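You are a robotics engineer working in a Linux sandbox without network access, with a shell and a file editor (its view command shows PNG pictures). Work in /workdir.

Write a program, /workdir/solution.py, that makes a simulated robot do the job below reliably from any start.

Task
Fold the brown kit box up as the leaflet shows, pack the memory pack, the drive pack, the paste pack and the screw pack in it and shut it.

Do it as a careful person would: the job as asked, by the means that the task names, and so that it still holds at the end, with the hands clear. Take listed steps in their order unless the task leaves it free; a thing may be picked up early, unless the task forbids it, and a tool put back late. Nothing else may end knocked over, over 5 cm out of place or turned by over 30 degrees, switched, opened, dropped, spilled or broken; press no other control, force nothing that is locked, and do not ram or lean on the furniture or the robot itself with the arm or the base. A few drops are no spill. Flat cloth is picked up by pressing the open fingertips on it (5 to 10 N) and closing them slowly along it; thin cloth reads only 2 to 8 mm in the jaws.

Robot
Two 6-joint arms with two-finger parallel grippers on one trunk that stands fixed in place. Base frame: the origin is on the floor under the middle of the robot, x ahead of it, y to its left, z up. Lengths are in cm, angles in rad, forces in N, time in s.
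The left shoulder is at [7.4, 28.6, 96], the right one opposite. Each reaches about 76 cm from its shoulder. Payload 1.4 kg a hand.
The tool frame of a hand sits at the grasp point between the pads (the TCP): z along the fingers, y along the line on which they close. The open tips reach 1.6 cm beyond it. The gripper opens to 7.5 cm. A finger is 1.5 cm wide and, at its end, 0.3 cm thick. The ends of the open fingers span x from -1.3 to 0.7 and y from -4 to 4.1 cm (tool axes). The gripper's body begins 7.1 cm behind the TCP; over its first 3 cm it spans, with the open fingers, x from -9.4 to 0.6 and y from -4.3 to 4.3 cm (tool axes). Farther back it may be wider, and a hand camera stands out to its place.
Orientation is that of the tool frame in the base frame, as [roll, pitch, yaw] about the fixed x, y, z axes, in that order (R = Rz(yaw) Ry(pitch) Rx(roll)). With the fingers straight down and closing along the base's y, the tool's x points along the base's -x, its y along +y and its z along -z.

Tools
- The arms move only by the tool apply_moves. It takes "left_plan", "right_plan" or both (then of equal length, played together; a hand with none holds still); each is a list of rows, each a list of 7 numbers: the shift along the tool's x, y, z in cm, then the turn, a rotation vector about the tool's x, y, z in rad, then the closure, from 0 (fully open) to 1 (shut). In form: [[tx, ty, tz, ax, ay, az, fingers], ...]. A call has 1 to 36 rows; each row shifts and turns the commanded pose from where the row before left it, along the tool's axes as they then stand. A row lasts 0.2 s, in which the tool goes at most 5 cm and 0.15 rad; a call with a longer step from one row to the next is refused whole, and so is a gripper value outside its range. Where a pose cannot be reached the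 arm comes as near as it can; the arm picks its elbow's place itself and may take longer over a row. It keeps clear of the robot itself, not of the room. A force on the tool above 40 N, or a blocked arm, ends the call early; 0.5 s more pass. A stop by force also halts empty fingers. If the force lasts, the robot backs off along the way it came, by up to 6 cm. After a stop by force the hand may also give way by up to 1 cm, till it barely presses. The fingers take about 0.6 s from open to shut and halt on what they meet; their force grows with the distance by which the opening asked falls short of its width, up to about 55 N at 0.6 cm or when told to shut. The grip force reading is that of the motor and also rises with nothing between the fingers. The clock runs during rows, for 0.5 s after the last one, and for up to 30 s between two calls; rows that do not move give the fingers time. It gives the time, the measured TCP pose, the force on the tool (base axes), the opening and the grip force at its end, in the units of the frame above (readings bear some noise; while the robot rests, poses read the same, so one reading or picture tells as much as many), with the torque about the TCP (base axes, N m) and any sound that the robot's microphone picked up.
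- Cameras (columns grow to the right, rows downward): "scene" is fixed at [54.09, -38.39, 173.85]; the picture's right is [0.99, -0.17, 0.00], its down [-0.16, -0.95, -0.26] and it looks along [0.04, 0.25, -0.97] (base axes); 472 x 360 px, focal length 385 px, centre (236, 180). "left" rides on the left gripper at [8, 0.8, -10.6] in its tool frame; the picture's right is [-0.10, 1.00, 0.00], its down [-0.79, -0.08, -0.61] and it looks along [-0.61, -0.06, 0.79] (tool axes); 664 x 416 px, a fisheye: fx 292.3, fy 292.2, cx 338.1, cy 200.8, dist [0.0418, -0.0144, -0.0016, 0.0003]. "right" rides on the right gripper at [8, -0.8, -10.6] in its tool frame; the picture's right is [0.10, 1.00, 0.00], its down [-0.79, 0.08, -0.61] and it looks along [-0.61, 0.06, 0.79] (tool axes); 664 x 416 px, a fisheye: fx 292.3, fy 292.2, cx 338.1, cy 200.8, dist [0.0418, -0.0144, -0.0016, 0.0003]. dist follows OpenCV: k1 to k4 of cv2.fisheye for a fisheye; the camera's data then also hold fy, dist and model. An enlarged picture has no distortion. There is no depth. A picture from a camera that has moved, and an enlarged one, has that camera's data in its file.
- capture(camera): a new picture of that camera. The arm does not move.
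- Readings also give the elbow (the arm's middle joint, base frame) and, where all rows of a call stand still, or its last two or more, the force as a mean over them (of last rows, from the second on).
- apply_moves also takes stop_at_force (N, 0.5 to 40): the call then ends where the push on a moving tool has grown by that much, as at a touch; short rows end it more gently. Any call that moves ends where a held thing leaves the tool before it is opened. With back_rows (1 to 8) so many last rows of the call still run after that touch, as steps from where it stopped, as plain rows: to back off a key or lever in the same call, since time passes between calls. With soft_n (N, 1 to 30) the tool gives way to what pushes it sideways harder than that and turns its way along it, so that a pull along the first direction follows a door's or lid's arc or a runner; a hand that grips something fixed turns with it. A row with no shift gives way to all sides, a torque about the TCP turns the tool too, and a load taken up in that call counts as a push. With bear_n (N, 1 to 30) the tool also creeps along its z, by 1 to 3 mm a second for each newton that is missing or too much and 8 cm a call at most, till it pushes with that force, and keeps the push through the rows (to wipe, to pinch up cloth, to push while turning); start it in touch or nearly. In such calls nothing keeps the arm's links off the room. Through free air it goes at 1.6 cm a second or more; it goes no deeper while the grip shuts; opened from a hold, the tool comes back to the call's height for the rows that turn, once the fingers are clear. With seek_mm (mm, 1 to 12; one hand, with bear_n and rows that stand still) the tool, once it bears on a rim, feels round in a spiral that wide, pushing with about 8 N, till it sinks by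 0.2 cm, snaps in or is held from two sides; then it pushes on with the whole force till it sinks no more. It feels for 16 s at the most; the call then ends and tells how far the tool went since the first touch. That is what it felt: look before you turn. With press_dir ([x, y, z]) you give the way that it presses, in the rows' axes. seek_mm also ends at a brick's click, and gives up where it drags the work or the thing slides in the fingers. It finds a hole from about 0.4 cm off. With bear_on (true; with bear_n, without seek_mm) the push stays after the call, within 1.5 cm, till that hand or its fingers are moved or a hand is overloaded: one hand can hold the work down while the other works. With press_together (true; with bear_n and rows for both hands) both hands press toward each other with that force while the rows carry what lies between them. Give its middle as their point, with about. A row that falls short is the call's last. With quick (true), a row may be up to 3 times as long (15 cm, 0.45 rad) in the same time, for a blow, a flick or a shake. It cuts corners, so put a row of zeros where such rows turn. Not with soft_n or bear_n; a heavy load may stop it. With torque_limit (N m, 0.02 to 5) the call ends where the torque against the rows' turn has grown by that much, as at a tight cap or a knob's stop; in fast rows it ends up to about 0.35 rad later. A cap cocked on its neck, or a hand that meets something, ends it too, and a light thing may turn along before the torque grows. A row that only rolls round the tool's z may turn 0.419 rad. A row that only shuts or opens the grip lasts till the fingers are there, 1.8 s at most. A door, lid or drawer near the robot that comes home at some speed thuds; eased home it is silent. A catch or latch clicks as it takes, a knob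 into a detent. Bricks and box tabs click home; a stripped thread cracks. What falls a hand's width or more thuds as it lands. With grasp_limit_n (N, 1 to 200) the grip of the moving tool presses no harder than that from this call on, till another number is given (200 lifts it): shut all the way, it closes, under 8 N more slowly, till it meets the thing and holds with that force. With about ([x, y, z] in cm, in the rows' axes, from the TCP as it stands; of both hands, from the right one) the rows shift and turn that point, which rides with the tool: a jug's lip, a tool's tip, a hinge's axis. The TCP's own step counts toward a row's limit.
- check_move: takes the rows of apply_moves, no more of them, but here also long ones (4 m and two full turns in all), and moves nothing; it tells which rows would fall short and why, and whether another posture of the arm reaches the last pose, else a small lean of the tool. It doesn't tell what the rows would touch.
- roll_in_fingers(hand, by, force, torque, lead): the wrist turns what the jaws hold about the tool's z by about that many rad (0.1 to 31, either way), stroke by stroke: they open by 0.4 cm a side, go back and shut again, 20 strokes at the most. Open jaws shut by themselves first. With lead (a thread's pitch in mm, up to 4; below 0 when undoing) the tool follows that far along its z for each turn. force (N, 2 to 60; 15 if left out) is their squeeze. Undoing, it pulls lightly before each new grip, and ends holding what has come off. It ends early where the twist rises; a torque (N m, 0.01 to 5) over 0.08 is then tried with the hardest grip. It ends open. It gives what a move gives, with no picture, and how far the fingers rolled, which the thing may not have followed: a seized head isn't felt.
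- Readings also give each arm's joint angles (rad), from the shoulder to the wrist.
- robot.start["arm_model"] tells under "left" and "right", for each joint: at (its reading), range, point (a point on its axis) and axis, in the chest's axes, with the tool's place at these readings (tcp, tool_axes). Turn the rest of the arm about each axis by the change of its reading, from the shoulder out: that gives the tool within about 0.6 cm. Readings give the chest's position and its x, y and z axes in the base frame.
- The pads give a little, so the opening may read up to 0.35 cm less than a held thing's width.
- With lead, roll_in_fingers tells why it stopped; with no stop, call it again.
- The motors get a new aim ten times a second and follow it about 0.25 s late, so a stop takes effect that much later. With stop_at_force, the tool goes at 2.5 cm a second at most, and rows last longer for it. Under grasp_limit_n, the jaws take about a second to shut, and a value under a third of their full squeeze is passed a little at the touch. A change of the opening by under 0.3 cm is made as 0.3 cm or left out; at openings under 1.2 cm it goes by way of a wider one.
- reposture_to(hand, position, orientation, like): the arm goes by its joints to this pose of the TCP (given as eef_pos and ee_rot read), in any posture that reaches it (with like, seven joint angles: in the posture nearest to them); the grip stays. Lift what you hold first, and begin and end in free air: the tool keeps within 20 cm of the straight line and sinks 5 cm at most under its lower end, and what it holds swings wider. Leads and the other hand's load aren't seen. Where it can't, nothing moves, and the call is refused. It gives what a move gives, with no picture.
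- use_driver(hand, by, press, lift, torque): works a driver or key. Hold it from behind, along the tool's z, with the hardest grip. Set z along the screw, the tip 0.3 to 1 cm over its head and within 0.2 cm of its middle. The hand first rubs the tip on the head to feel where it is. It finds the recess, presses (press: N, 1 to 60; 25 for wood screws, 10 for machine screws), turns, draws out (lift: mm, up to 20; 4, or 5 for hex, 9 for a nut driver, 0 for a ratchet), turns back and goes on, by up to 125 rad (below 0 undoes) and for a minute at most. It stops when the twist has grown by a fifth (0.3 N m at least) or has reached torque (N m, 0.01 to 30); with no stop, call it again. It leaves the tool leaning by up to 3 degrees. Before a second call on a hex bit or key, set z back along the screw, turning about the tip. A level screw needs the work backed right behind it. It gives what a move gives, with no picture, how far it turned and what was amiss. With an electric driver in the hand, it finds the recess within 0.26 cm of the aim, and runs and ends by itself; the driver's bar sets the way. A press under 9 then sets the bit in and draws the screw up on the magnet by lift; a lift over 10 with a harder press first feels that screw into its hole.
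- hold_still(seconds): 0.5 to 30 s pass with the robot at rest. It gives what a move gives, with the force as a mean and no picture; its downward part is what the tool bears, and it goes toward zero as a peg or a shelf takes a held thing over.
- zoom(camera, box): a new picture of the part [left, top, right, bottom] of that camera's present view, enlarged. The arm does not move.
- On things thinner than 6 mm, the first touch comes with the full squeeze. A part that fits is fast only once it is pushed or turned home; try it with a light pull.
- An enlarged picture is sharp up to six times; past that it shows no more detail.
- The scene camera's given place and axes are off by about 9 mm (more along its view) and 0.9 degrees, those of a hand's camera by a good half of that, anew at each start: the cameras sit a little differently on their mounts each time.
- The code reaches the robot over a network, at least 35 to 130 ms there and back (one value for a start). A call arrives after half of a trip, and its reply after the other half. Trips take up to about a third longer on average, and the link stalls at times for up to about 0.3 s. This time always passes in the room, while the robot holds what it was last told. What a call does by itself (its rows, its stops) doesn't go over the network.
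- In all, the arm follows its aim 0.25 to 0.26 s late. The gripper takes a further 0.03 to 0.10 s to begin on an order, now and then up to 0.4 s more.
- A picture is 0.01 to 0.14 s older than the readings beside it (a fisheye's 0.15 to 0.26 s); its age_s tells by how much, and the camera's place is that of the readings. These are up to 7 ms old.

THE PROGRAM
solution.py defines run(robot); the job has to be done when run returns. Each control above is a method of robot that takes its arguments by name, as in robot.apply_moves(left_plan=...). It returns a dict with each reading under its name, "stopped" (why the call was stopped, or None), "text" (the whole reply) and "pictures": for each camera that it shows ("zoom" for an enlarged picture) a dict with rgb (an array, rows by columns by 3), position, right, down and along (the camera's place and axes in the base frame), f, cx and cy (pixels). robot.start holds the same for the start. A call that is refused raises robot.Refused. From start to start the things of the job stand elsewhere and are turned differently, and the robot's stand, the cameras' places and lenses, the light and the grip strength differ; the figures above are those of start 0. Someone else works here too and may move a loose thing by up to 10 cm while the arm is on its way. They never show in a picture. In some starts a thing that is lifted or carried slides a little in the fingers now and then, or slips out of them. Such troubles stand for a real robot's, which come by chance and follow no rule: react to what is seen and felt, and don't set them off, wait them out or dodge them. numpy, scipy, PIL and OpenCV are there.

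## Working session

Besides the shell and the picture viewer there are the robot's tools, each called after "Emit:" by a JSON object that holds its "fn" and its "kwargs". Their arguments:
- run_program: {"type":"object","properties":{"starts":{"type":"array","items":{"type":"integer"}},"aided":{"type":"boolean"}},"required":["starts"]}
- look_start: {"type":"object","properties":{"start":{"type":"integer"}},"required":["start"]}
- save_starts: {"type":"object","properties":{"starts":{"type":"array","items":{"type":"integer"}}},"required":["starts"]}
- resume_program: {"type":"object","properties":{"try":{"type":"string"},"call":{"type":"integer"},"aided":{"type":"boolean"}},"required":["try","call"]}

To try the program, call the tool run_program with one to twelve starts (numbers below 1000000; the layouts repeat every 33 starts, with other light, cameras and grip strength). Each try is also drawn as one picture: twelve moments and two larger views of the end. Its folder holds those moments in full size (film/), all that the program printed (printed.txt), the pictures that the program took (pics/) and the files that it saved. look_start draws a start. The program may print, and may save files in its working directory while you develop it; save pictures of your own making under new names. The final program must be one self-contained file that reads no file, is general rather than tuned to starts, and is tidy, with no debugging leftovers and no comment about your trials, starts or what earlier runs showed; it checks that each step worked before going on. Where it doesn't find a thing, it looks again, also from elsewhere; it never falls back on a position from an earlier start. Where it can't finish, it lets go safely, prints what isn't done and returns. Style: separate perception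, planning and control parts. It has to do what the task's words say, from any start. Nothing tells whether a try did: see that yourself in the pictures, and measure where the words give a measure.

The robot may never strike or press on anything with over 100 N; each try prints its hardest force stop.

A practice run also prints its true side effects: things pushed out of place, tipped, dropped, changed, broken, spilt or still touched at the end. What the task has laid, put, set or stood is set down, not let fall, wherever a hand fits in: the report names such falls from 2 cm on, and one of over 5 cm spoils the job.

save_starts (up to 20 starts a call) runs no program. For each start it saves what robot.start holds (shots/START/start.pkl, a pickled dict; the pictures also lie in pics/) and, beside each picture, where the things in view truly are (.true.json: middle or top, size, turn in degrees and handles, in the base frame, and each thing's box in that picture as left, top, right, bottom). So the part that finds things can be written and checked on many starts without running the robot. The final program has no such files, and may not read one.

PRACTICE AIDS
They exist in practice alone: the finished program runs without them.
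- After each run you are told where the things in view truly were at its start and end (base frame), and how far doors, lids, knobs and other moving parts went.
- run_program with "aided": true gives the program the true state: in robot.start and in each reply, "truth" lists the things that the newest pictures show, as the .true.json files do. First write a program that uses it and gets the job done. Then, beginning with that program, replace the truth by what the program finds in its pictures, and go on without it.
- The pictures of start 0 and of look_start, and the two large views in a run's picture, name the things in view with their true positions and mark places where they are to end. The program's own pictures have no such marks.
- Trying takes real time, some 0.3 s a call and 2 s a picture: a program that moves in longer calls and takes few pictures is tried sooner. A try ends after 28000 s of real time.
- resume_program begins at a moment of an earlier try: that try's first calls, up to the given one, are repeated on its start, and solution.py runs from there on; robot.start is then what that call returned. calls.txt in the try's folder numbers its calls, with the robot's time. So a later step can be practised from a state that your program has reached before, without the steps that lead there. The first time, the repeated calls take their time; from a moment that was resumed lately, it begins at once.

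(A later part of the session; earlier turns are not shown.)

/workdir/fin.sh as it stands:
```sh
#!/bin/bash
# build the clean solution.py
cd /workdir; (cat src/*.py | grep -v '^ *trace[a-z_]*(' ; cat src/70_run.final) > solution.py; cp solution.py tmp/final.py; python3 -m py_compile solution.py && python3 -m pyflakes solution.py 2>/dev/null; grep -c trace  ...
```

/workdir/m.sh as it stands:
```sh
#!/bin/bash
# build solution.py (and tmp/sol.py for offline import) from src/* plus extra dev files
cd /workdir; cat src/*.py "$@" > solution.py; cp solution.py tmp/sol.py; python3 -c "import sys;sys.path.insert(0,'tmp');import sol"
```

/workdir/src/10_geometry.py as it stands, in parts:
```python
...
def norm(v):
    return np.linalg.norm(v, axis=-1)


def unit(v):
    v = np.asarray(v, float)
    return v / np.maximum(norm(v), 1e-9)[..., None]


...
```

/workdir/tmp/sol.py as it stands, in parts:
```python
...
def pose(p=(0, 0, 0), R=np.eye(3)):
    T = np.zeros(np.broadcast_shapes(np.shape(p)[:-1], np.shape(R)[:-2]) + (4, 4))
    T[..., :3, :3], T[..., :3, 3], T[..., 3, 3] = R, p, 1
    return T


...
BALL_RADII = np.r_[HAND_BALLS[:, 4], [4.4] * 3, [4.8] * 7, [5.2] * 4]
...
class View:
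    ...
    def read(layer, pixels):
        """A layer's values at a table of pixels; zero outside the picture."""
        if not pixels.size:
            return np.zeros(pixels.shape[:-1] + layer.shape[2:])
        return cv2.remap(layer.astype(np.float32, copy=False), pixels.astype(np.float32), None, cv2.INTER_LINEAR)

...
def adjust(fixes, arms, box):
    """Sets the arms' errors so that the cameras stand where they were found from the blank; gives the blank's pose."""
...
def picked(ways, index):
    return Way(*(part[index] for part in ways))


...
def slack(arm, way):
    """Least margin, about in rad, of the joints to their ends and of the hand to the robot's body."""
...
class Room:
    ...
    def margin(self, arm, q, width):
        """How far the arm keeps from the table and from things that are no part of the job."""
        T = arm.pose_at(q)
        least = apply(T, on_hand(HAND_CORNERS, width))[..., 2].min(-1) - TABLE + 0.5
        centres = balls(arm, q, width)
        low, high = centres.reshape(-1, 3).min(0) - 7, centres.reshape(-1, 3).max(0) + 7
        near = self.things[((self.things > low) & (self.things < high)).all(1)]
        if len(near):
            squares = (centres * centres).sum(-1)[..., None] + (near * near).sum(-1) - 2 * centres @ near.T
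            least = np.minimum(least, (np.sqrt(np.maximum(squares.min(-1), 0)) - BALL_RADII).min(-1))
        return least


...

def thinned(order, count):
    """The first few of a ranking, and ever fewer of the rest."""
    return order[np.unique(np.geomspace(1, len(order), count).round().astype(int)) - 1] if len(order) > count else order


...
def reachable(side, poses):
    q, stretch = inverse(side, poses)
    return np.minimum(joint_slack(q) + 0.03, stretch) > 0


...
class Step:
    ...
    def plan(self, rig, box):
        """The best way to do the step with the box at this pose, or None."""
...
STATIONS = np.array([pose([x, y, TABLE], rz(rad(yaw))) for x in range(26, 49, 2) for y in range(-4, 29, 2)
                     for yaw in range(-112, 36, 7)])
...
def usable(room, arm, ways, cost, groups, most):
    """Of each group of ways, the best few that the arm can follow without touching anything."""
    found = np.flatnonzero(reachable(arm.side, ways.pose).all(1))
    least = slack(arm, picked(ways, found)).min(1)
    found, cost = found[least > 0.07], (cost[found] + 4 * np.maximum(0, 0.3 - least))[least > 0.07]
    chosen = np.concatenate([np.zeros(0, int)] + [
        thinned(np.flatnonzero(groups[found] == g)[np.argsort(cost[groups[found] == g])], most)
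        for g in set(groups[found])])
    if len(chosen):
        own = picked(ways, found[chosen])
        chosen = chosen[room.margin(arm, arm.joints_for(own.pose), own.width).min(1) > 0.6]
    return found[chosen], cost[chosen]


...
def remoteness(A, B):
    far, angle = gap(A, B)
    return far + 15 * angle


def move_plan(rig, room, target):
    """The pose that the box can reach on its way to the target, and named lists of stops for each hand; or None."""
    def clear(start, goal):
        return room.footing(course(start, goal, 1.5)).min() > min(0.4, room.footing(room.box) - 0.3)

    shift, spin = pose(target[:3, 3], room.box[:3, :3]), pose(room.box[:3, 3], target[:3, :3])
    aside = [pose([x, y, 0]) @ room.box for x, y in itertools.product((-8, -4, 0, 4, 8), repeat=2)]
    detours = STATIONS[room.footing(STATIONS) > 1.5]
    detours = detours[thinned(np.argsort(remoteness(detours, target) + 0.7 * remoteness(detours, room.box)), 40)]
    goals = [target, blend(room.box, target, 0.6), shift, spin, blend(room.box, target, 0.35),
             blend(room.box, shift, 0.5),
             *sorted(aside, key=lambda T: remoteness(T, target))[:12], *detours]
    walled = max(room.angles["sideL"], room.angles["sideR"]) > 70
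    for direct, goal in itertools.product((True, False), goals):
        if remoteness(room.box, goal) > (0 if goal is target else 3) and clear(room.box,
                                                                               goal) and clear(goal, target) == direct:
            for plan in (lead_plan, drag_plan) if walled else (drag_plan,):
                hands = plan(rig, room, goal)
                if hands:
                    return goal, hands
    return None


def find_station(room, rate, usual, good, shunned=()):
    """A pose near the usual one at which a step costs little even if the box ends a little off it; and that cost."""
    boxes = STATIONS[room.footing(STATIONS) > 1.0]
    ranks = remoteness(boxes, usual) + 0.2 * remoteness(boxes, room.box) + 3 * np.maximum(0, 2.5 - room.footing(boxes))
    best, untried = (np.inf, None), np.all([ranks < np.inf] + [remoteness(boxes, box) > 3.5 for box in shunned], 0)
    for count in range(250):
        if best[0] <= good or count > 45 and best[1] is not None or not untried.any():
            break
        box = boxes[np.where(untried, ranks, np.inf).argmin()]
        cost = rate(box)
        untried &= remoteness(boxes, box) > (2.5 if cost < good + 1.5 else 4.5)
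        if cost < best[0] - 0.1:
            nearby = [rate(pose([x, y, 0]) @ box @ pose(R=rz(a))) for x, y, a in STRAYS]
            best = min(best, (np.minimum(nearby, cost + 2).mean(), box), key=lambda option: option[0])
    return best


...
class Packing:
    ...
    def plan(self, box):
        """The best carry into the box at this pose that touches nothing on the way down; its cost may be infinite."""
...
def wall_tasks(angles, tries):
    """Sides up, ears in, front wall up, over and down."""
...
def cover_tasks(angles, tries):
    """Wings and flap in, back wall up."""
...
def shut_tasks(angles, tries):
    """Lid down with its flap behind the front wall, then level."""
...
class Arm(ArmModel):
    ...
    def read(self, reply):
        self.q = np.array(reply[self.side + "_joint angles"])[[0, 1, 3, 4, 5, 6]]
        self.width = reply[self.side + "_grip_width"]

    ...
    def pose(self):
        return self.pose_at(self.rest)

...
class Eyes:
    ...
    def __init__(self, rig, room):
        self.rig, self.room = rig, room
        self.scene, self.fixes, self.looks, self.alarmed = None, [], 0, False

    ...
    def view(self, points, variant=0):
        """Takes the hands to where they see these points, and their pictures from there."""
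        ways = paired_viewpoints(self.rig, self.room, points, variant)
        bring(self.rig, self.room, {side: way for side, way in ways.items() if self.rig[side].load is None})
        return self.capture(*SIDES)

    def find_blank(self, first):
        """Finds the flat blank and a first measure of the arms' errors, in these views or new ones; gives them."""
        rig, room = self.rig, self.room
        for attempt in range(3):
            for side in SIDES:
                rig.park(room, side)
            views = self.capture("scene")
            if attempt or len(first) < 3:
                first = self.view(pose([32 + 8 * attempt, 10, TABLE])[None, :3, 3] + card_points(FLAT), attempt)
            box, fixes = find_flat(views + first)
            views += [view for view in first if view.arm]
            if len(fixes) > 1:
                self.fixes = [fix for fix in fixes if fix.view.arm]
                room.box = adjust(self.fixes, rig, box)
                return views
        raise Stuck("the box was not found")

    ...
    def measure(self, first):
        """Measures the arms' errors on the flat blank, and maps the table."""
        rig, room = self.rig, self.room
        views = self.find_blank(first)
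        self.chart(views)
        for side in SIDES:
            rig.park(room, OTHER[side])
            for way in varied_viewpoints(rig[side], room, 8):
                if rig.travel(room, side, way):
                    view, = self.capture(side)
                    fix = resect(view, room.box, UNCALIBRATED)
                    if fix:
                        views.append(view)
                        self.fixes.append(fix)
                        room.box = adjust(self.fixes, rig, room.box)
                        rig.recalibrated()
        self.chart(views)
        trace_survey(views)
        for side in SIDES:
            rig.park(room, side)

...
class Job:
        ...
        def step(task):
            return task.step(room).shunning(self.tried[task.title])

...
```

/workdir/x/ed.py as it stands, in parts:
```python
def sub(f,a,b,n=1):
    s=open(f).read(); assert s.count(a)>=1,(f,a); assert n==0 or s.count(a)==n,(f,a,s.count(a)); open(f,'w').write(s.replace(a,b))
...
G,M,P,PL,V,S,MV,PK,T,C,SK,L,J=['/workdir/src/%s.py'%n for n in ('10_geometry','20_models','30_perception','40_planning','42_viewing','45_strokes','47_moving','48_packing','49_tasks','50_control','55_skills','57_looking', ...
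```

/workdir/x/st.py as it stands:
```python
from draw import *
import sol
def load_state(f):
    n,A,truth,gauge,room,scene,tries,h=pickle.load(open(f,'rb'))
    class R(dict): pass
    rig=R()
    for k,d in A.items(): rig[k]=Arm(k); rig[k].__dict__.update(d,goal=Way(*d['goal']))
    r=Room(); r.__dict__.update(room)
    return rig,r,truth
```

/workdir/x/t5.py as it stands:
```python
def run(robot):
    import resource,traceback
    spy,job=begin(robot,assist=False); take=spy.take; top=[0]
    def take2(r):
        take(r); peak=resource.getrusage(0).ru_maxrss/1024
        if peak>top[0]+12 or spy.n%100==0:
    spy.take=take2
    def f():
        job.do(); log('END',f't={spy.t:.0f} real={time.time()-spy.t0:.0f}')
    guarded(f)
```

```bash
cd /workdir; grep -n "apart(\|\.margin(\|hand_clearance(\|card_margin(" src/*.py | cut -c1-190; grep -n -A16 "^def hand_clearance" src/20_models.py; cat > x/mem.py <<'EOF'
"""peak memory of the planning in saved states"""
import sys,glob,time,tracemalloc,resource
from st import *
big={}
def watch(owner,name):
    f=getattr(owner,name)
    def g(*a,**k):
        base=tracemalloc.get_traced_memory()[0]; top[0]=max(top[0],tracemalloc.get_traced_memory()[1]); tracemalloc.reset_peak()
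        r=f(*a,**k); big[name]=max(big.get(name,0),(tracemalloc.get_traced_memory()[1]-base)>>20); return r
    setattr(owner,name,g)
top=[0]
for o,n in((sol.Room,'margin'),(sol,'apart'),(sol,'hand_clearance'),(sol.Room,'footing')): watch(o,n)
tracemalloc.start()
for f in sys.argv[1:]:
    rig,room,_=load_state(f); big.clear(); top[0]=0; tracemalloc.reset_peak(); t=time.time()
    a=room.angles
    tasks=wall_tasks(a,Counter()) if a['front']<75 else cover_tasks(a,Counter()) or shut_tasks(a,Counter())
    out=[]
    if tasks:
        m=move_plan(rig,room,tasks[0].station); p=tasks[0].step(room).plan(rig,room.box)
        out=[tasks[0].title,m and np.round(sum(w.pose.sum() for h in m[1].values() for w in h['drag']),4),p and round(p.cost,4)]
    print(f[-32:],out,max(top[0],tracemalloc.get_traced_memory()[1])>>20,big,f'{time.time()-t:.1f}s',flush=True)
EOF
cd x; OPENBLAS_NUM_THREADS=1 timeout 550 python3 mem.py $(ls ../runs/080_start72/state_*.pkl | sort -t_ -k3 -n) | tee ../tmp/mem_before.txt
```

```text
src/20_models.py:150:def hand_clearance(tool, width, points, blades=True):
src/40_planning.py:72:def apart(a, b, chosen=slice(None)):
src/40_planning.py:137:def card_margin(way, card):
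src/40_planning.py:138:    return hand_clearance(way.pose, way.width, card).min(-1, initial=9)
src/40_planning.py:156:        near = card_margin(Way(T, width), card)
src/40_planning.py:161:                            room.margin(arm, q, width), apart(balls(arm, q, width), rival),
src/42_viewing.py:33:    keep = keep[[room.margin(arm, q[k:k + 1], OPEN)[0] > clear for k in keep]]
src/42_viewing.py:61:    between = np.array([apart(right, one) for one in left])
src/45_strokes.py:258:    clear = card_margin(grips, standing(angles)) > 0.3
src/45_strokes.py:272:    clear = card_margin(grips, standing({**angles, "back": goal})) > 0.3
src/45_strokes.py:407:            distance = apart(own[able], rival, KEY_BALLS)
src/45_strokes.py:415:        return (slack(arm, hold) > 0.07 and self.room.margin(arm, arm.joints_for(hold.pose), 0.0) > 1
src/45_strokes.py:416:                and apart(stop_balls(arm, hold), rival).min() > 0)
src/45_strokes.py:452:            self.checked[i] = card_margin(picked(self.ways, i), self.still).min() > 0.25
src/45_strokes.py:485:            if not self.fits(i) or self.room.margin(arm, arm.joints_for(own.pose), own.width).min() < 0.6:
src/47_moving.py:32:        chosen = chosen[room.margin(arm, arm.joints_for(own.pose), own.width).min(1) > 0.6]
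src/47_moving.py:61:            guard = np.min([apart(own["right"][:, k], own["left"][n, k]) for k in range(3)], 0)
src/48_packing.py:61:        walls, left = (np.array([card_margin(placed(T, grips), points) for T in self.berths])
src/48_packing.py:93:            clear = card_margin(stacked([placed(source, grip), hovering(room, self.name, grip)]), card).min()
src/48_packing.py:95:            if cost < best.cost and clear > least[0] and room.margin(arm, q, grip.width + 1).min() > 0:
src/48_packing.py:110:    clear = card_margin(grips, np.vstack([TRAY_RIM] + around)) > 0.25
src/48_packing.py:123:        if card_margin(picked(ways, i), card).min() > 1.5 and slack(rig[side], ends).min() > 0.03:
150:def hand_clearance(tool, width, points, blades=True):
151-    """Rough distance from each point to the hand at each pose; below zero inside it."""
152-    p = apply(inv(tool), points)
153-    best = np.min([block_distance(np.maximum(low - p, p - high)) for low, high in HAND_BLOCKS], 0)
154-    if blades:
155-        x, y, z = p[..., 0], np.abs(p[..., 1]) - np.asarray(width)[..., None] / 2, p[..., 2]
156-        outside = np.stack([np.maximum(x - 0.5, 0.72 * (np.interp(z, BLADE_Z, BLADE_BACK) - x)),
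157-                            np.maximum(-y, y - np.interp(z, BLADE_Z, BLADE_THICK)),
158-                            np.maximum(z - TIP, BLADE_Z[0] - z)], -1)
159-        best = np.minimum(best, block_distance(outside))
160-    return best
161-
162-
163-# ======================================================================== models: the box
164-
165-TABLE, CARD = 74.0, 0.28
166-Panel = namedtuple("Panel", "parent hinge out outline")
../runs/080_start72/state_57.pkl ['lift the lid', np.float64(2982.8975), None] 765 {'footing': 90, 'margin': 741, 'apart': 0} 2.1s
../runs/080_start72/state_89.pkl ['fold lid to 66', np.float64(1005.6248), np.float64(1.5116)] 228 {'footing': 90, 'margin': 196, 'apart': 3, 'hand_clearance': 0} 1.6s
./runs/080_start72/state_115.pkl ['fold sideL to 88', np.float64(1005.626), np.float64(1.9094)] 216 {'footing': 90, 'margin': 196, 'apart': 3, 'hand_clearance': 0} 1.7s
./runs/080_start72/state_147.pkl ['fold sideR to 88', np.float64(1018.6287), np.float64(1.9477)] 214 {'footing': 90, 'margin': 195, 'apart': 3, 'hand_clearance': 0} 1.9s
./runs/080_start72/state_179.pkl ['fold sideL to 147', np.float64(748.4269), np.float64(1.2704)] 164 {'footing': 90, 'margin': 145, 'apart': 5, 'hand_clearance': 0} 2.0s
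./runs/080_start72/state_212.pkl ['fold sideL to 147', np.float64(520.3662), np.float64(1.3944)] 157 {'footing': 90, 'hand_clearance': 3, 'margin': 17, 'apart': 3} 1.1s
./runs/080_start72/state_240.pkl ['fold earL', np.float64(532.0632), None] 131 {'footing': 90, 'hand_clearance': 6, 'margin': 12, 'apart': 3} 1.0s
./runs/080_start72/state_266.pkl ['fold earL', np.float64(531.3404), None] 130 {'footing': 90, 'hand_clearance': 6, 'margin': 11, 'apart': 3} 0.8s
./runs/080_start72/state_295.pkl ['fold earL', np.float64(532.3105), None] 130 {'footing': 90, 'hand_clearance': 6, 'margin': 14, 'apart': 3} 0.9s
./runs/080_start72/state_337.pkl ['fold earL', np.float64(897.386), None] 130 {'footing': 90, 'hand_clearance': 6, 'margin': 5, 'apart': 0} 0.8s
./runs/080_start72/state_379.pkl ['fold sideL to 97', np.float64(528.763), np.float64(1.2998)] 118 {'footing': 90, 'hand_clearance': 7, 'margin': 2, 'apart': 3} 1.2s
./runs/080_start72/state_402.pkl ['fold sideR to 97', np.float64(531.4583), np.float64(1.6308)] 118 {'footing': 90, 'hand_clearance': 6, 'margin': 2, 'apart': 3} 1.0s
./runs/080_start72/state_423.pkl ['fold front to 88', np.float64(531.3265), np.float64(1.4217)] 93 {'footing': 90, 'hand_clearance': 6, 'margin': 3, 'apart': 4} 1.0s
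./runs/080_start72/state_450.pkl ['tuck the inner wall in', np.float64(532.8725), None] 92 {'footing': 90, 'hand_clearance': 9, 'margin': 5, 'apart': 0} 0.7s
./runs/080_start72/state_510.pkl ['fold wingL to 166', np.float64(1033.8072), None] 92 {'footing': 90, 'hand_clearance': 9, 'margin': 18, 'apart': 0} 0.7s
./runs/080_start72/state_524.pkl ['fold wingL to 166', np.float64(1032.8043), None] 92 {'footing': 90, 'hand_clearance': 9, 'margin': 19} 0.6s
./runs/080_start72/state_574.pkl ['fold wingL to 166', np.float64(389.2151), np.float64(2.3931)] 92 {'footing': 90, 'hand_clearance': 9, 'margin': 10, 'apart': 1} 0.7s
./runs/080_start72/state_614.pkl ['fold wingL to 166', np.float64(394.1919), np.float64(2.3931)] 92 {'footing': 90, 'hand_clearance': 9, 'margin': 11, 'apart': 1} 0.7s
./runs/080_start72/state_651.pkl ['fold wingL to 176', np.float64(469.3867), np.float64(1.2987)] 92 {'footing': 90, 'hand_clearance': 9, 'margin': 16, 'apart': 1} 0.8s
./runs/080_start72/state_682.pkl ['fold wingR to 166', np.float64(387.4266), np.float64(3.0664)] 92 {'footing': 90, 'hand_clearance': 9, 'margin': 10, 'apart': 3} 0.6s
./runs/080_start72/state_737.pkl ['fold wingR to 176', np.float64(462.8826), np.float64(1.5575)] 92 {'footing': 90, 'hand_clearance': 9, 'margin': 13, 'apart': 3} 1.0s
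./runs/080_start72/state_769.pkl ['fold wingR to 176', np.float64(963.6558), np.float64(1.4745)] 92 {'footing': 90, 'hand_clearance': 9, 'margin': 15, 'apart': 3} 1.0s
./runs/080_start72/state_800.pkl ['fold wingR to 176', np.float64(964.9395), np.float64(1.4982)] 92 {'footing': 90, 'hand_clearance': 9, 'margin': 16, 'apart': 3} 1.0s
./runs/080_start72/state_822.pkl ['fold flap to 113', np.float64(813.0546), None] 92 {'footing': 90, 'hand_clearance': 9, 'margin': 10} 0.7s
./runs/080_start72/state_870.pkl ['crease the back wall', np.float64(642.2542), None] 92 {'footing': 90, 'hand_clearance': 13, 'margin': 41} 0.5s
./runs/080_start72/state_908.pkl ['shut the lid', np.float64(479.9462), np.float64(2.6808)] 92 {'footing': 90, 'hand_clearance': 10, 'margin': 21, 'apart': 1} 0.5s
./runs/080_start72/state_928.pkl ['shut the lid', np.float64(479.9462), np.float64(2.6808)] 92 {'footing': 90, 'hand_clearance': 10, 'margin': 18, 'apart': 1} 0.4s
./runs/080_start72/state_945.pkl ['shut the lid', np.float64(479.9462), np.float64(2.6808)] 92 {'footing': 90, 'hand_clearance': 10, 'margin': 14, 'apart': 1} 0.4s
./runs/080_start72/state_960.pkl ['shut the lid', np.float64(479.9462), np.float64(2.6808)] 92 {'footing': 90, 'hand_clearance': 10, 'margin': 11, 'apart': 1} 0.4s
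/runs/080_start72/state_1012.pkl ['shut the lid', np.float64(662.2458), np.float64(3.2292)] 92 {'footing': 90, 'hand_clearance': 10, 'margin': 5, 'apart': 1} 0.5s
/runs/080_start72/state_1061.pkl ['press the lid level', None, np.float64(0.0)] 92 {'footing': 90, 'hand_clearance': 10, 'margin': 0} 4.8s
```

```bash
cd /workdir; cat x/ed.py; grep -n -B1 -A6 "^def thinned" src/*.py; cat > tmp/e1.py <<'EOF'
import sys; sys.path.insert(0,'x')
from ed import *
sub(G,'def thinned(','''def batched(function, rows, size):
    """The function's values for these rows, reckoned a few at a time to spare memory."""
    return np.concatenate([function(part) for part in np.array_split(rows, len(rows) // size + 1)])


def thinned(''')
sub(PL,'''            squares = (centres * centres).sum(-1)[..., None] + (near * near).sum(-1) - 2 * centres @ near.T
            least = np.minimum(least, (np.sqrt(np.maximum(squares.min(-1), 0)) - BALL_RADII).min(-1))
''','''            lengths = (near * near).sum(-1)
            squares = batched(lambda part: (lengths - 2 * part @ near.T).min(-1), centres.reshape(-1, 3), 300)
            squares = squares.reshape(centres.shape[:-1]) + (centres * centres).sum(-1)
            least = np.minimum(least, (np.sqrt(np.maximum(squares, 0)) - BALL_RADII).min(-1))
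''')
sub(MV,'''    detours = STATIONS[room.footing(STATIONS) > 1.5]
''','''    detours = STATIONS[batched(room.footing, STATIONS, 300) > 1.5]
''')
sub(MV,'''    boxes = STATIONS[room.footing(STATIONS) > 1.0]
    ranks = remoteness(boxes, usual) + 0.2 * remoteness(boxes, room.box) + 3 * np.maximum(0, 2.5 - room.footing(boxes))
''','''    footing = batched(room.footing, STATIONS, 300)
    boxes, footing = STATIONS[footing > 1.0], footing[footing > 1.0]
    ranks = remoteness(boxes, usual) + 0.2 * remoteness(boxes, room.box) + 3 * np.maximum(0, 2.5 - footing)
''')
sub(L,"self.scene, self.fixes, self.looks, self.alarmed = None, [], 0, False","self.scene, self.looks, self.alarmed = None, 0, False")
sub(L,'''"""Finds the flat blank and a first measure of the arms' errors, in these views or new ones; gives them."""''',
      '''"""Finds the flat blank and a first measure of the arms' errors; gives the views and the hands' fixes."""''')
sub(L,'''                self.fixes = [fix for fix in fixes if fix.view.arm]
                room.box = adjust(self.fixes, rig, box)
                return views
''','''                fixes = [fix for fix in fixes if fix.view.arm]
                room.box = adjust(fixes, rig, box)
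                return views, fixes
''')
sub(L,"        views = self.find_blank(first)\n","        views, fixes = self.find_blank(first)\n")
sub(L,'''                        self.fixes.append(fix)
                        room.box = adjust(self.fixes, rig, room.box)
''','''                        fixes.append(fix)
                        room.box = adjust(fixes, rig, room.box)
''')
EOF
python3 tmp/e1.py; grep -n "footing(" src/*.py | cut -c1-170; ./m.sh x/spy.py x/t5.py; cd x; OPENBLAS_NUM_THREADS=1 timeout 550 python3 mem.py $(ls ../runs/080_start72/state_*.pkl | sort -t_ -k3 -n) > ../tmp/mem_after.txt; diff <(sed 's/\] .*//' ../tmp/mem_before.txt) <(sed 's/\] .*//' ../tmp/mem_after.txt) && echo same plans; sed 's/.*\] //' ../tmp/mem_after.txt
```

```text
def sub(f,a,b,n=1):
    s=open(f).read(); assert s.count(a)>=1,(f,a); assert n==0 or s.count(a)==n,(f,a,s.count(a)); open(f,'w').write(s.replace(a,b))
def cut(f,a,b,new):
    s=open(f).read(); i=s.index(a); j=s.index(b,i) if b else len(s); open(f,'w').write(s[:i]+new+s[j:])
G,M,P,PL,V,S,MV,PK,T,C,SK,L,J=['/workdir/src/%s.py'%n for n in ('10_geometry','20_models','30_perception','40_planning','42_viewing','45_strokes','47_moving','48_packing','49_tasks','50_control','55_skills','57_looking','60_job')]
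src/45_strokes.py-342-
src/45_strokes.py:343:def thinned(order, count):
src/45_strokes.py-344-    """The first few of a ranking, and ever fewer of the rest."""
src/45_strokes.py-345-    return order[np.unique(np.geomspace(1, len(order), count).round().astype(int)) - 1] if len(order) > count else order
src/45_strokes.py-346-
src/45_strokes.py-347-
src/45_strokes.py-348-def likeness(poses, others):
src/45_strokes.py-349-    """How many of the other poses each one is like."""
src/40_planning.py:114:    def footing(self, boxes):
src/47_moving.py:100:        return room.footing(course(start, goal, 1.5)).min() > min(0.4, room.footing(room.box) - 0.3)
src/47_moving.py:104:    detours = STATIONS[room.footing(STATIONS) > 1.5]
src/47_moving.py:122:    boxes = STATIONS[room.footing(STATIONS) > 1.0]
src/47_moving.py:123:    ranks = remoteness(boxes, usual) + 0.2 * remoteness(boxes, room.box) + 3 * np.maximum(0, 2.5 - room.footing(boxes))
src/48_packing.py:131:def tray_footing(room, trays, box):
src/48_packing.py:142:    return trays[tray_footing(room, trays, room.box) > 1.5]
src/48_packing.py:147:    least = min(0.5, tray_footing(room, room.tray, room.box) - 0.3)
src/48_packing.py:149:            if tray_footing(room, course(room.tray, T, 2), room.box).min() > least]
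src/48_packing.py:155:    trays = trays[(tray_footing(room, trays, box) > 3) & (tray_footing(room, room.tray, box) <= 3)]
same plans
765 {'footing': 90, 'margin': 741, 'apart': 0} 1.9s
228 {'footing': 90, 'margin': 196, 'apart': 3, 'hand_clearance': 0} 1.6s
216 {'footing': 90, 'margin': 196, 'apart': 3, 'hand_clearance': 0} 1.7s
214 {'footing': 90, 'margin': 195, 'apart': 3, 'hand_clearance': 0} 2.1s
164 {'footing': 90, 'margin': 145, 'apart': 5, 'hand_clearance': 0} 2.0s
157 {'footing': 90, 'hand_clearance': 3, 'margin': 17, 'apart': 3} 1.1s
131 {'footing': 90, 'hand_clearance': 6, 'margin': 12, 'apart': 3} 1.0s
130 {'footing': 90, 'hand_clearance': 6, 'margin': 11, 'apart': 3} 0.8s
130 {'footing': 90, 'hand_clearance': 6, 'margin': 14, 'apart': 3} 0.8s
130 {'footing': 90, 'hand_clearance': 6, 'margin': 5, 'apart': 0} 0.9s
118 {'footing': 90, 'hand_clearance': 7, 'margin': 2, 'apart': 3} 1.2s
118 {'footing': 90, 'hand_clearance': 6, 'margin': 2, 'apart': 3} 1.0s
93 {'footing': 90, 'hand_clearance': 6, 'margin': 3, 'apart': 4} 1.1s
92 {'footing': 90, 'hand_clearance': 9, 'margin': 5, 'apart': 0} 0.7s
92 {'footing': 90, 'hand_clearance': 9, 'margin': 18, 'apart': 0} 0.7s
92 {'footing': 90, 'hand_clearance': 9, 'margin': 19} 0.7s
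92 {'footing': 90, 'hand_clearance': 9, 'margin': 10, 'apart': 1} 0.7s
92 {'footing': 90, 'hand_clearance': 9, 'margin': 11, 'apart': 1} 0.7s
92 {'footing': 90, 'hand_clearance': 9, 'margin': 16, 'apart': 1} 0.9s
92 {'footing': 90, 'hand_clearance': 9, 'margin': 10, 'apart': 3} 0.6s
92 {'footing': 90, 'hand_clearance': 9, 'margin': 13, 'apart': 3} 1.1s
92 {'footing': 90, 'hand_clearance': 9, 'margin': 15, 'apart': 3} 1.1s
92 {'footing': 90, 'hand_clearance': 9, 'margin': 16, 'apart': 3} 1.1s
92 {'footing': 90, 'hand_clearance': 9, 'margin': 10} 0.8s
92 {'footing': 90, 'hand_clearance': 13, 'margin': 41} 0.5s
92 {'footing': 90, 'hand_clearance': 10, 'margin': 21, 'apart': 1} 0.5s
92 {'footing': 90, 'hand_clearance': 10, 'margin': 18, 'apart': 1} 0.5s
92 {'footing': 90, 'hand_clearance': 10, 'margin': 14, 'apart': 1} 0.5s
92 {'footing': 90, 'hand_clearance': 10, 'margin': 11, 'apart': 1} 0.5s
92 {'footing': 90, 'hand_clearance': 10, 'margin': 5, 'apart': 1} 0.5s
92 {'footing': 90, 'hand_clearance': 10, 'margin': 0} 5.0sTraceback (most recent call last):
  File "/workdir/tmp/e1.py", line 3, in <module>
    sub(G,'def thinned(','''def batched(function, rows, size):
    ~~~^^^^^^^^^^^^^^^^^^^^^^^^^^^^^^^^^^^^^^^^^^^^^^^^^^^^^^^
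        """The function's values for these rows, reckoned a few at a time to spare memory."""
        ^^^^^^^^^^^^^^^^^^^^^^^^^^^^^^^^^^^^^^^^^^^^^^^^^^^^^^^^^^^^^^^^^^^^^^^^^^^^^^^^^^^^^
    ...<2 lines>...
    
    
    def thinned(''')
    ^^^^^^^^^^^^^^^^
  File "/workdir/x/ed.py", line 2, in sub
    s=open(f).read(); assert s.count(a)>=1,(f,a); assert n==0 or s.count(a)==n,(f,a,s.count(a)); open(f,'w').write(s.replace(a,b))
                             ^^^^^^^^^^^^^
AssertionError: ('/workdir/src/10_geometry.py', 'def thinned(')
```

```bash
cd /workdir; sed -n 26,40p src/10_geometry.py; python3 - <<'EOF'
s=open('tmp/e1.py').read()
s=s.replace("sub(G,'def thinned(',","sub(G,'def unit(',").replace("def thinned(''')","def unit(''')")
s=s.replace("sub(G,'def unit(',","sub(G,'def norm(',").replace("def unit(''')","def norm(''')")
open('tmp/e1.py','w').write(s)
EOF
python3 tmp/e1.py && ./m.sh x/spy.py x/t5.py && cd x && OPENBLAS_NUM_THREADS=1 timeout 550 python3 mem.py $(ls ../runs/080_start72/state_*.pkl | sort -t_ -k3 -n) > ../tmp/mem_after.txt; diff <(sed 's/\] .*//' ../tmp/mem_before.txt) <(sed 's/\] .*//' ../tmp/mem_after.txt) && echo same plans; sed 's/.*\] //' ../tmp/mem_after.txt | head -14; sed -n 128,167p ../src/48_packing.py
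```

```text
def norm(v):
    return np.linalg.norm(v, axis=-1)


def unit(v):
    v = np.asarray(v, float)
    return v / np.maximum(norm(v), 1e-9)[..., None]


def wrap(a):
    return (a + np.pi) % (2 * np.pi) - np.pi


def turn(vec):
    return Rotation.from_rotvec(np.array(vec, float)).as_matrix()
same plans
199 {'footing': 6, 'margin': 10, 'apart': 0} 1.3s
132 {'footing': 6, 'margin': 3, 'apart': 3, 'hand_clearance': 0} 1.4s
117 {'footing': 6, 'margin': 3, 'apart': 3, 'hand_clearance': 0} 1.5s
116 {'footing': 6, 'margin': 3, 'apart': 3, 'hand_clearance': 0} 1.6s
164 {'footing': 6, 'margin': 2, 'apart': 5, 'hand_clearance': 0} 1.8s
157 {'footing': 6, 'hand_clearance': 3, 'margin': 2, 'apart': 3} 0.9s
131 {'footing': 6, 'hand_clearance': 6, 'margin': 2, 'apart': 3} 1.0s
130 {'footing': 6, 'hand_clearance': 6, 'margin': 2, 'apart': 3} 0.8s
130 {'footing': 6, 'hand_clearance': 6, 'margin': 2, 'apart': 3} 0.9s
130 {'footing': 6, 'hand_clearance': 6, 'margin': 0, 'apart': 0} 0.9s
118 {'footing': 6, 'hand_clearance': 7, 'margin': 1, 'apart': 3} 1.2s
118 {'footing': 6, 'hand_clearance': 6, 'margin': 0, 'apart': 3} 0.9s
32 {'footing': 6, 'hand_clearance': 6, 'margin': 1, 'apart': 4} 1.0s
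32 {'footing': 6, 'hand_clearance': 9, 'margin': 1, 'apart': 0} 0.7s
    return None


def tray_footing(room, trays, box):
    """How far the tray at each pose keeps from the box at this pose, from other things and from the table's edge."""
    rim = apply(trays, TRAY_RIM[TRAY_RIM[:, 2] > 1][::2])
    card = apply(inv(trays) @ box, card_points(room.angles)[::3])
    return np.min([on_grid(room.free, rim).min(-1), on_grid(room.inland, rim).min(-1) + 1,
                   block_distance(np.abs(card[..., :2]) - TRAY[:2] / 2).min(-1) - 0.5], 0)


def tray_places(room):
    steps = np.array(list(itertools.product(np.arange(-27, 13, 3), np.arange(-21, 22, 3), rad(np.arange(-60, 61, 15)))))
    trays = pose(room.tray[:3, 3] + steps * [1, 1, 0], room.tray[:3, :3] @ rz(steps[:, 2]))
    return trays[tray_footing(room, trays, room.box) > 1.5]


def slidable(room, trays):
    """Some of these ranked poses to which the tray's way is free."""
    least = min(0.5, tray_footing(room, room.tray, room.box) - 0.3)
    return [T for T in trays[thinned(np.arange(len(trays)), 60)]
            if tray_footing(room, course(room.tray, T, 2), room.box).min() > least]


def places_aside(room, box):
    """Poses of the tray that leave room for the box at this pose, the nearest first; none if it has room already."""
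    trays = tray_places(room)
    trays = trays[(tray_footing(room, trays, box) > 3) & (tray_footing(room, room.tray, box) <= 3)]
    return slidable(room, trays[np.argsort(remoteness(trays, room.tray))])


def places_at_hand(rig, room):
    """Poses of the tray, those first from which its packs go into the box most easily."""
    trays = tray_places(room)
    cost = 0.1 * remoteness(trays, room.tray)
    for rank, name in enumerate(name for name in LAYOUT if name in room.on_tray()):
        sources = trays @ inv(room.tray) @ room.packs[name]
        cost += np.minimum(Packing(rig, room, name).rough_costs(sources), 6 if rank else np.inf)
        trays, cost = (part[np.argsort(cost)[:min(300, np.isfinite(cost).sum())]] for part in (trays, cost))
    return slidable(room, trays) if (remoteness(trays[:1], room.tray) > 2).all() else []
```

```bash
cd /workdir; grep -n "batched" src/*.py | cut -c1-150; grep -n -A14 "^def reachable\|^def on_hand" src/*.py | cut -c1-160; sed -n 40,100p src/48_packing.py
```

```text
src/10_geometry.py:26:def batched(function, rows, size):
src/40_planning.py:133:            squares = batched(lambda part: (lengths - 2 * part @ near.T).min(-1), centres.reshape(-1, 3), 300)
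src/47_moving.py:104:    detours = STATIONS[batched(room.footing, STATIONS, 300) > 1.5]
src/47_moving.py:122:    footing = batched(room.footing, STATIONS, 300)
src/20_models.py:145:def on_hand(rows, width):
src/20_models.py-146-    """Tool-frame places of the hand's points at this opening."""
src/20_models.py-147-    return rows[:, :3] + np.asarray(width, float)[..., None, None] * rows[:, 3:4] * [0, 0.5, 0]
src/20_models.py-148-
src/20_models.py-149-
src/20_models.py-150-def hand_clearance(tool, width, points, blades=True):
src/20_models.py-151-    """Rough distance from each point to the hand at each pose; below zero inside it."""
src/20_models.py-152-    p = apply(inv(tool), points)
src/20_models.py-153-    best = np.min([block_distance(np.maximum(low - p, p - high)) for low, high in HAND_BLOCKS], 0)
src/20_models.py-154-    if blades:
src/20_models.py-155-        x, y, z = p[..., 0], np.abs(p[..., 1]) - np.asarray(width)[..., None] / 2, p[..., 2]
src/20_models.py-156-        outside = np.stack([np.maximum(x - 0.5, 0.72 * (np.interp(z, BLADE_Z, BLADE_BACK) - x)),
src/20_models.py-157-                            np.maximum(-y, y - np.interp(z, BLADE_Z, BLADE_THICK)),
src/20_models.py-158-                            np.maximum(z - TIP, BLADE_Z[0] - z)], -1)
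src/20_models.py-159-        best = np.minimum(best, block_distance(outside))
--
src/45_strokes.py:353:def reachable(side, poses):
src/45_strokes.py-354-    q, stretch = inverse(side, poses)
src/45_strokes.py-355-    return np.minimum(joint_slack(q) + 0.03, stretch) > 0
src/45_strokes.py-356-
src/45_strokes.py-357-
src/45_strokes.py-358-def tipped(angles):
src/45_strokes.py-359-    """Pressing the raised lid flat tips the floor up; its weight opens the crease a little."""
src/45_strokes.py-360-    return {**angles, "tipped": 1, "lid": angles["lid"] - 4}
src/45_strokes.py-361-
src/45_strokes.py-362-
src/45_strokes.py-363-class Holds:
src/45_strokes.py-364-    """The ways in which the shut fingers can press a panel on the table while the card takes these shapes."""
src/45_strokes.py-365-
src/45_strokes.py-366-    def __init__(self, room, panel, shapes):
src/45_strokes.py-367-        self.room, self.panel = room, panel
    return cost


def hovering(room, name, grip):
    """The stop above a pack from which the hand looks at it once more."""
    return shifted(placed(room.pack_pose(name), grip._replace(width=OPEN if name in room.packs else grip.width + 1)),
                   PICK_HEIGHT * UP)


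class Packing:
    """The grips with which one pack can be laid in its berth, beside the packs that go in before it."""

    def __init__(self, rig, room, name, tried=()):
        self.rig, self.room, self.name = rig, room, name
        cost, grips = pack_grips(name)
        cost = cost + 0.6 * likeness(grips.pose, tried)
        self.berths = berth(name) @ pose(R=rz(np.array([0, np.pi])))
        others = {**{other: berth(other) for other in itertools.takewhile(name.__ne__, LAYOUT)}, **room.packed}
        card = standing(room.angles)
        around = np.vstack([card] + [apply(T, block_points(PACKS[other], 0.6)) for other, T in others.items()
                                     if other != name])
        walls, left = (np.array([card_margin(placed(T, grips), points) for T in self.berths])
                       for points in (card, around))
        cost = cost + np.where((walls > -0.15) & (left > min(-0.15, left.max() - 0.3)), 3 * np.maximum(0, 0.25 - left),
                               np.inf)
        able = np.isfinite(cost).any(0)
        self.cost, self.grips = cost[:, able], picked(grips, able)

    def costs(self, side, sources, box):
        """Costs by the pack's pose, the way round that it is laid, and the grip."""
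        arm = self.rig[side]
        drops = self.cost + grip_costs(arm, self.grips, box @ self.berths, CARRY_HEIGHT)
        able, picks = np.isfinite(drops).any(0), np.full((len(sources), len(self.grips.width)), np.inf)
        picks[:, able] = grip_costs(arm, picked(self.grips, able), sources, PICK_HEIGHT)
        return picks[:, None] + drops

    def rough_costs(self, sources):
        return np.min([self.costs(side, sources, self.room.box).min((1, 2), initial=np.inf) for side in SIDES], 0)

    def plan(self, box):
        """The best carry into the box at this pose that touches nothing on the way down; its cost may be infinite."""
        room, source = self.room, self.room.pack_pose(self.name)
        costs = np.array([self.costs(side, source[None], box)[0] for side in SIDES])
        card = apply(box, np.vstack([standing(room.angles)] + [apply(T, block_points(PACKS[other], 0.6))
                                                               for other, T in room.packed.items()
                                                               if other != self.name]))
        best, least = Carry(np.inf, None, None, None), np.array([0.8, 2.2]) * (self.name in room.packs)
        for index in thinned(np.argsort(costs, None)[:np.isfinite(costs).sum()], 80):
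            hand, way_round, i = np.unravel_index(index, costs.shape)
            if costs.flat[index] >= best.cost:
                break
            arm, grip, target = self.rig[SIDES[hand]], picked(self.grips, i), self.berths[way_round]
            q = arm.joints_for(np.array([source, box @ target]) @ grip.pose)
            clear = card_margin(stacked([placed(source, grip), hovering(room, self.name, grip)]), card).min()
            cost = costs.flat[index] + 2 * max(0, least[1] - clear)
            if cost < best.cost and clear > least[0] and room.margin(arm, q, grip.width + 1).min() > 0:
                best = Carry(cost, arm.side, grip, target)
        return best


def tray_grips(room):
```

```bash
cd /workdir; cat > tmp/e2.py <<'EOF'
import sys; sys.path.insert(0,'x')
from ed import *
sub(MV,'''    found = np.flatnonzero(reachable(arm.side, ways.pose).all(1))
    least = slack(arm, picked(ways, found)).min(1)
''','''    found = np.flatnonzero(batched(partial(reachable, arm.side), ways.pose, 500).all(1))
    least = batched(lambda part: slack(arm, picked(ways, part)).min(1), found, 500)
''')
EOF
python3 tmp/e2.py && ./m.sh x/spy.py x/t5.py && cd x && OPENBLAS_NUM_THREADS=1 timeout 550 python3 mem.py $(ls ../runs/080_start72/state_*.pkl | sort -t_ -k3 -n) > ../tmp/mem_after.txt; diff <(sed 's/\] .*//' ../tmp/mem_before.txt) <(sed 's/\] .*//' ../tmp/mem_after.txt) && echo same plans; sed 's/.*\] //' ../tmp/mem_after.txt | cut -d' ' -f1 | tr '\n' ' '; cd ..; ls runs/07[0-5]*/state_*.pkl | wc -l; ls -d runs/07[0-5]*
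```

```text
same plans
48 59 38 38 164 157 131 130 130 130 118 118 32 32 31 31 31 31 40 31 40 40 41 33 15 12 12 12 12 12 50 649
runs/070_start0
runs/070_start35
runs/070_start36
runs/070_start40
runs/070_start43
runs/070_start49
runs/070_start56
runs/070_start58
runs/070_start62
runs/070_start65
runs/071_start36
runs/071_start37
runs/071_start38
runs/071_start41
runs/071_start42
runs/071_start44
runs/071_start45
runs/071_start47
runs/071_start48
runs/071_start50
runs/071_start51
runs/071_start58
runs/072_start51
runs/073_start51
runs/074_start51
runs/075_start51
```

```bash
cd /workdir && ./fin.sh; python3 x/lint.py | cut -c1-200; cp solution.py tmp/clean_081.py; diff tmp/clean_079.py solution.py
```

```text
0
  2861  17232 139041 solution.py
unused local panel_scores {'total'}
undefined set()
long Counter()
['# Rows of x, y, z and the finger (-1, 0 or 1) that the point rides on; for the balls also a radius.', "# The robot's own guard keeps the arms farther apart than their true sizes ask.", "# Past this 
['geometry', 'models: the arm', 'models: the hand', 'models: the box', 'models: the packs', 'perception: pictures', 'perception: the box', "perception: the arms' errors", 'perception: the packs and th
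['                print(f"Stopped: {trouble}. Not done: {\', \'.join(list(stages)[number:])}.")', '            print("The box is folded, packed and shut.")']
25a26,30
> def batched(function, rows, size):
>     """The function's values for these rows, reckoned a few at a time to spare memory."""
>     return np.concatenate([function(part) for part in np.array_split(rows, len(rows) // size + 1)])
> 
> 
1009,1010c1014,1017
<             squares = (centres * centres).sum(-1)[..., None] + (near * near).sum(-1) - 2 * centres @ near.T
<             least = np.minimum(least, (np.sqrt(np.maximum(squares.min(-1), 0)) - BALL_RADII).min(-1))
---
>             lengths = (near * near).sum(-1)
>             squares = batched(lambda part: (lengths - 2 * part @ near.T).min(-1), centres.reshape(-1, 3), 300)
>             squares = squares.reshape(centres.shape[:-1]) + (centres * centres).sum(-1)
>             least = np.minimum(least, (np.sqrt(np.maximum(squares, 0)) - BALL_RADII).min(-1))
1724,1725c1731,1732
<     found = np.flatnonzero(reachable(arm.side, ways.pose).all(1))
<     least = slack(arm, picked(ways, found)).min(1)
---
>     found = np.flatnonzero(batched(partial(reachable, arm.side), ways.pose, 500).all(1))
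>     least = batched(lambda part: slack(arm, picked(ways, part)).min(1), found, 500)
1804c1811
<     detours = STATIONS[room.footing(STATIONS) > 1.5]
---
>     detours = STATIONS[batched(room.footing, STATIONS, 300) > 1.5]
1822,1823c1829,1831
<     boxes = STATIONS[room.footing(STATIONS) > 1.0]
<     ranks = remoteness(boxes, usual) + 0.2 * remoteness(boxes, room.box) + 3 * np.maximum(0, 2.5 - room.footing(boxes))
---
>     footing = batched(room.footing, STATIONS, 300)
>     boxes, footing = STATIONS[footing > 1.0], footing[footing > 1.0]
>     ranks = remoteness(boxes, usual) + 0.2 * remoteness(boxes, room.box) + 3 * np.maximum(0, 2.5 - footing)
2459c2467
<         self.scene, self.fixes, self.looks, self.alarmed = None, [], 0, False
---
>         self.scene, self.looks, self.alarmed = None, 0, False
2484c2492
<         """Finds the flat blank and a first measure of the arms' errors, in these views or new ones; gives them."""
---
>         """Finds the flat blank and a first measure of the arms' errors; gives the views and the hands' fixes."""
2495,2497c2503,2505
<                 self.fixes = [fix for fix in fixes if fix.view.arm]
<                 room.box = adjust(self.fixes, rig, box)
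<                 return views
---
>                 fixes = [fix for fix in fixes if fix.view.arm]
>                 room.box = adjust(fixes, rig, box)
>                 return views, fixes
2534c2542
<         views = self.find_blank(first)
---
>         views, fixes = self.find_blank(first)
2544,2545c2552,2553
<                         self.fixes.append(fix)
<                         room.box = adjust(self.fixes, rig, room.box)
---
>                         fixes.append(fix)
>                         room.box = adjust(fixes, rig, room.box)
```

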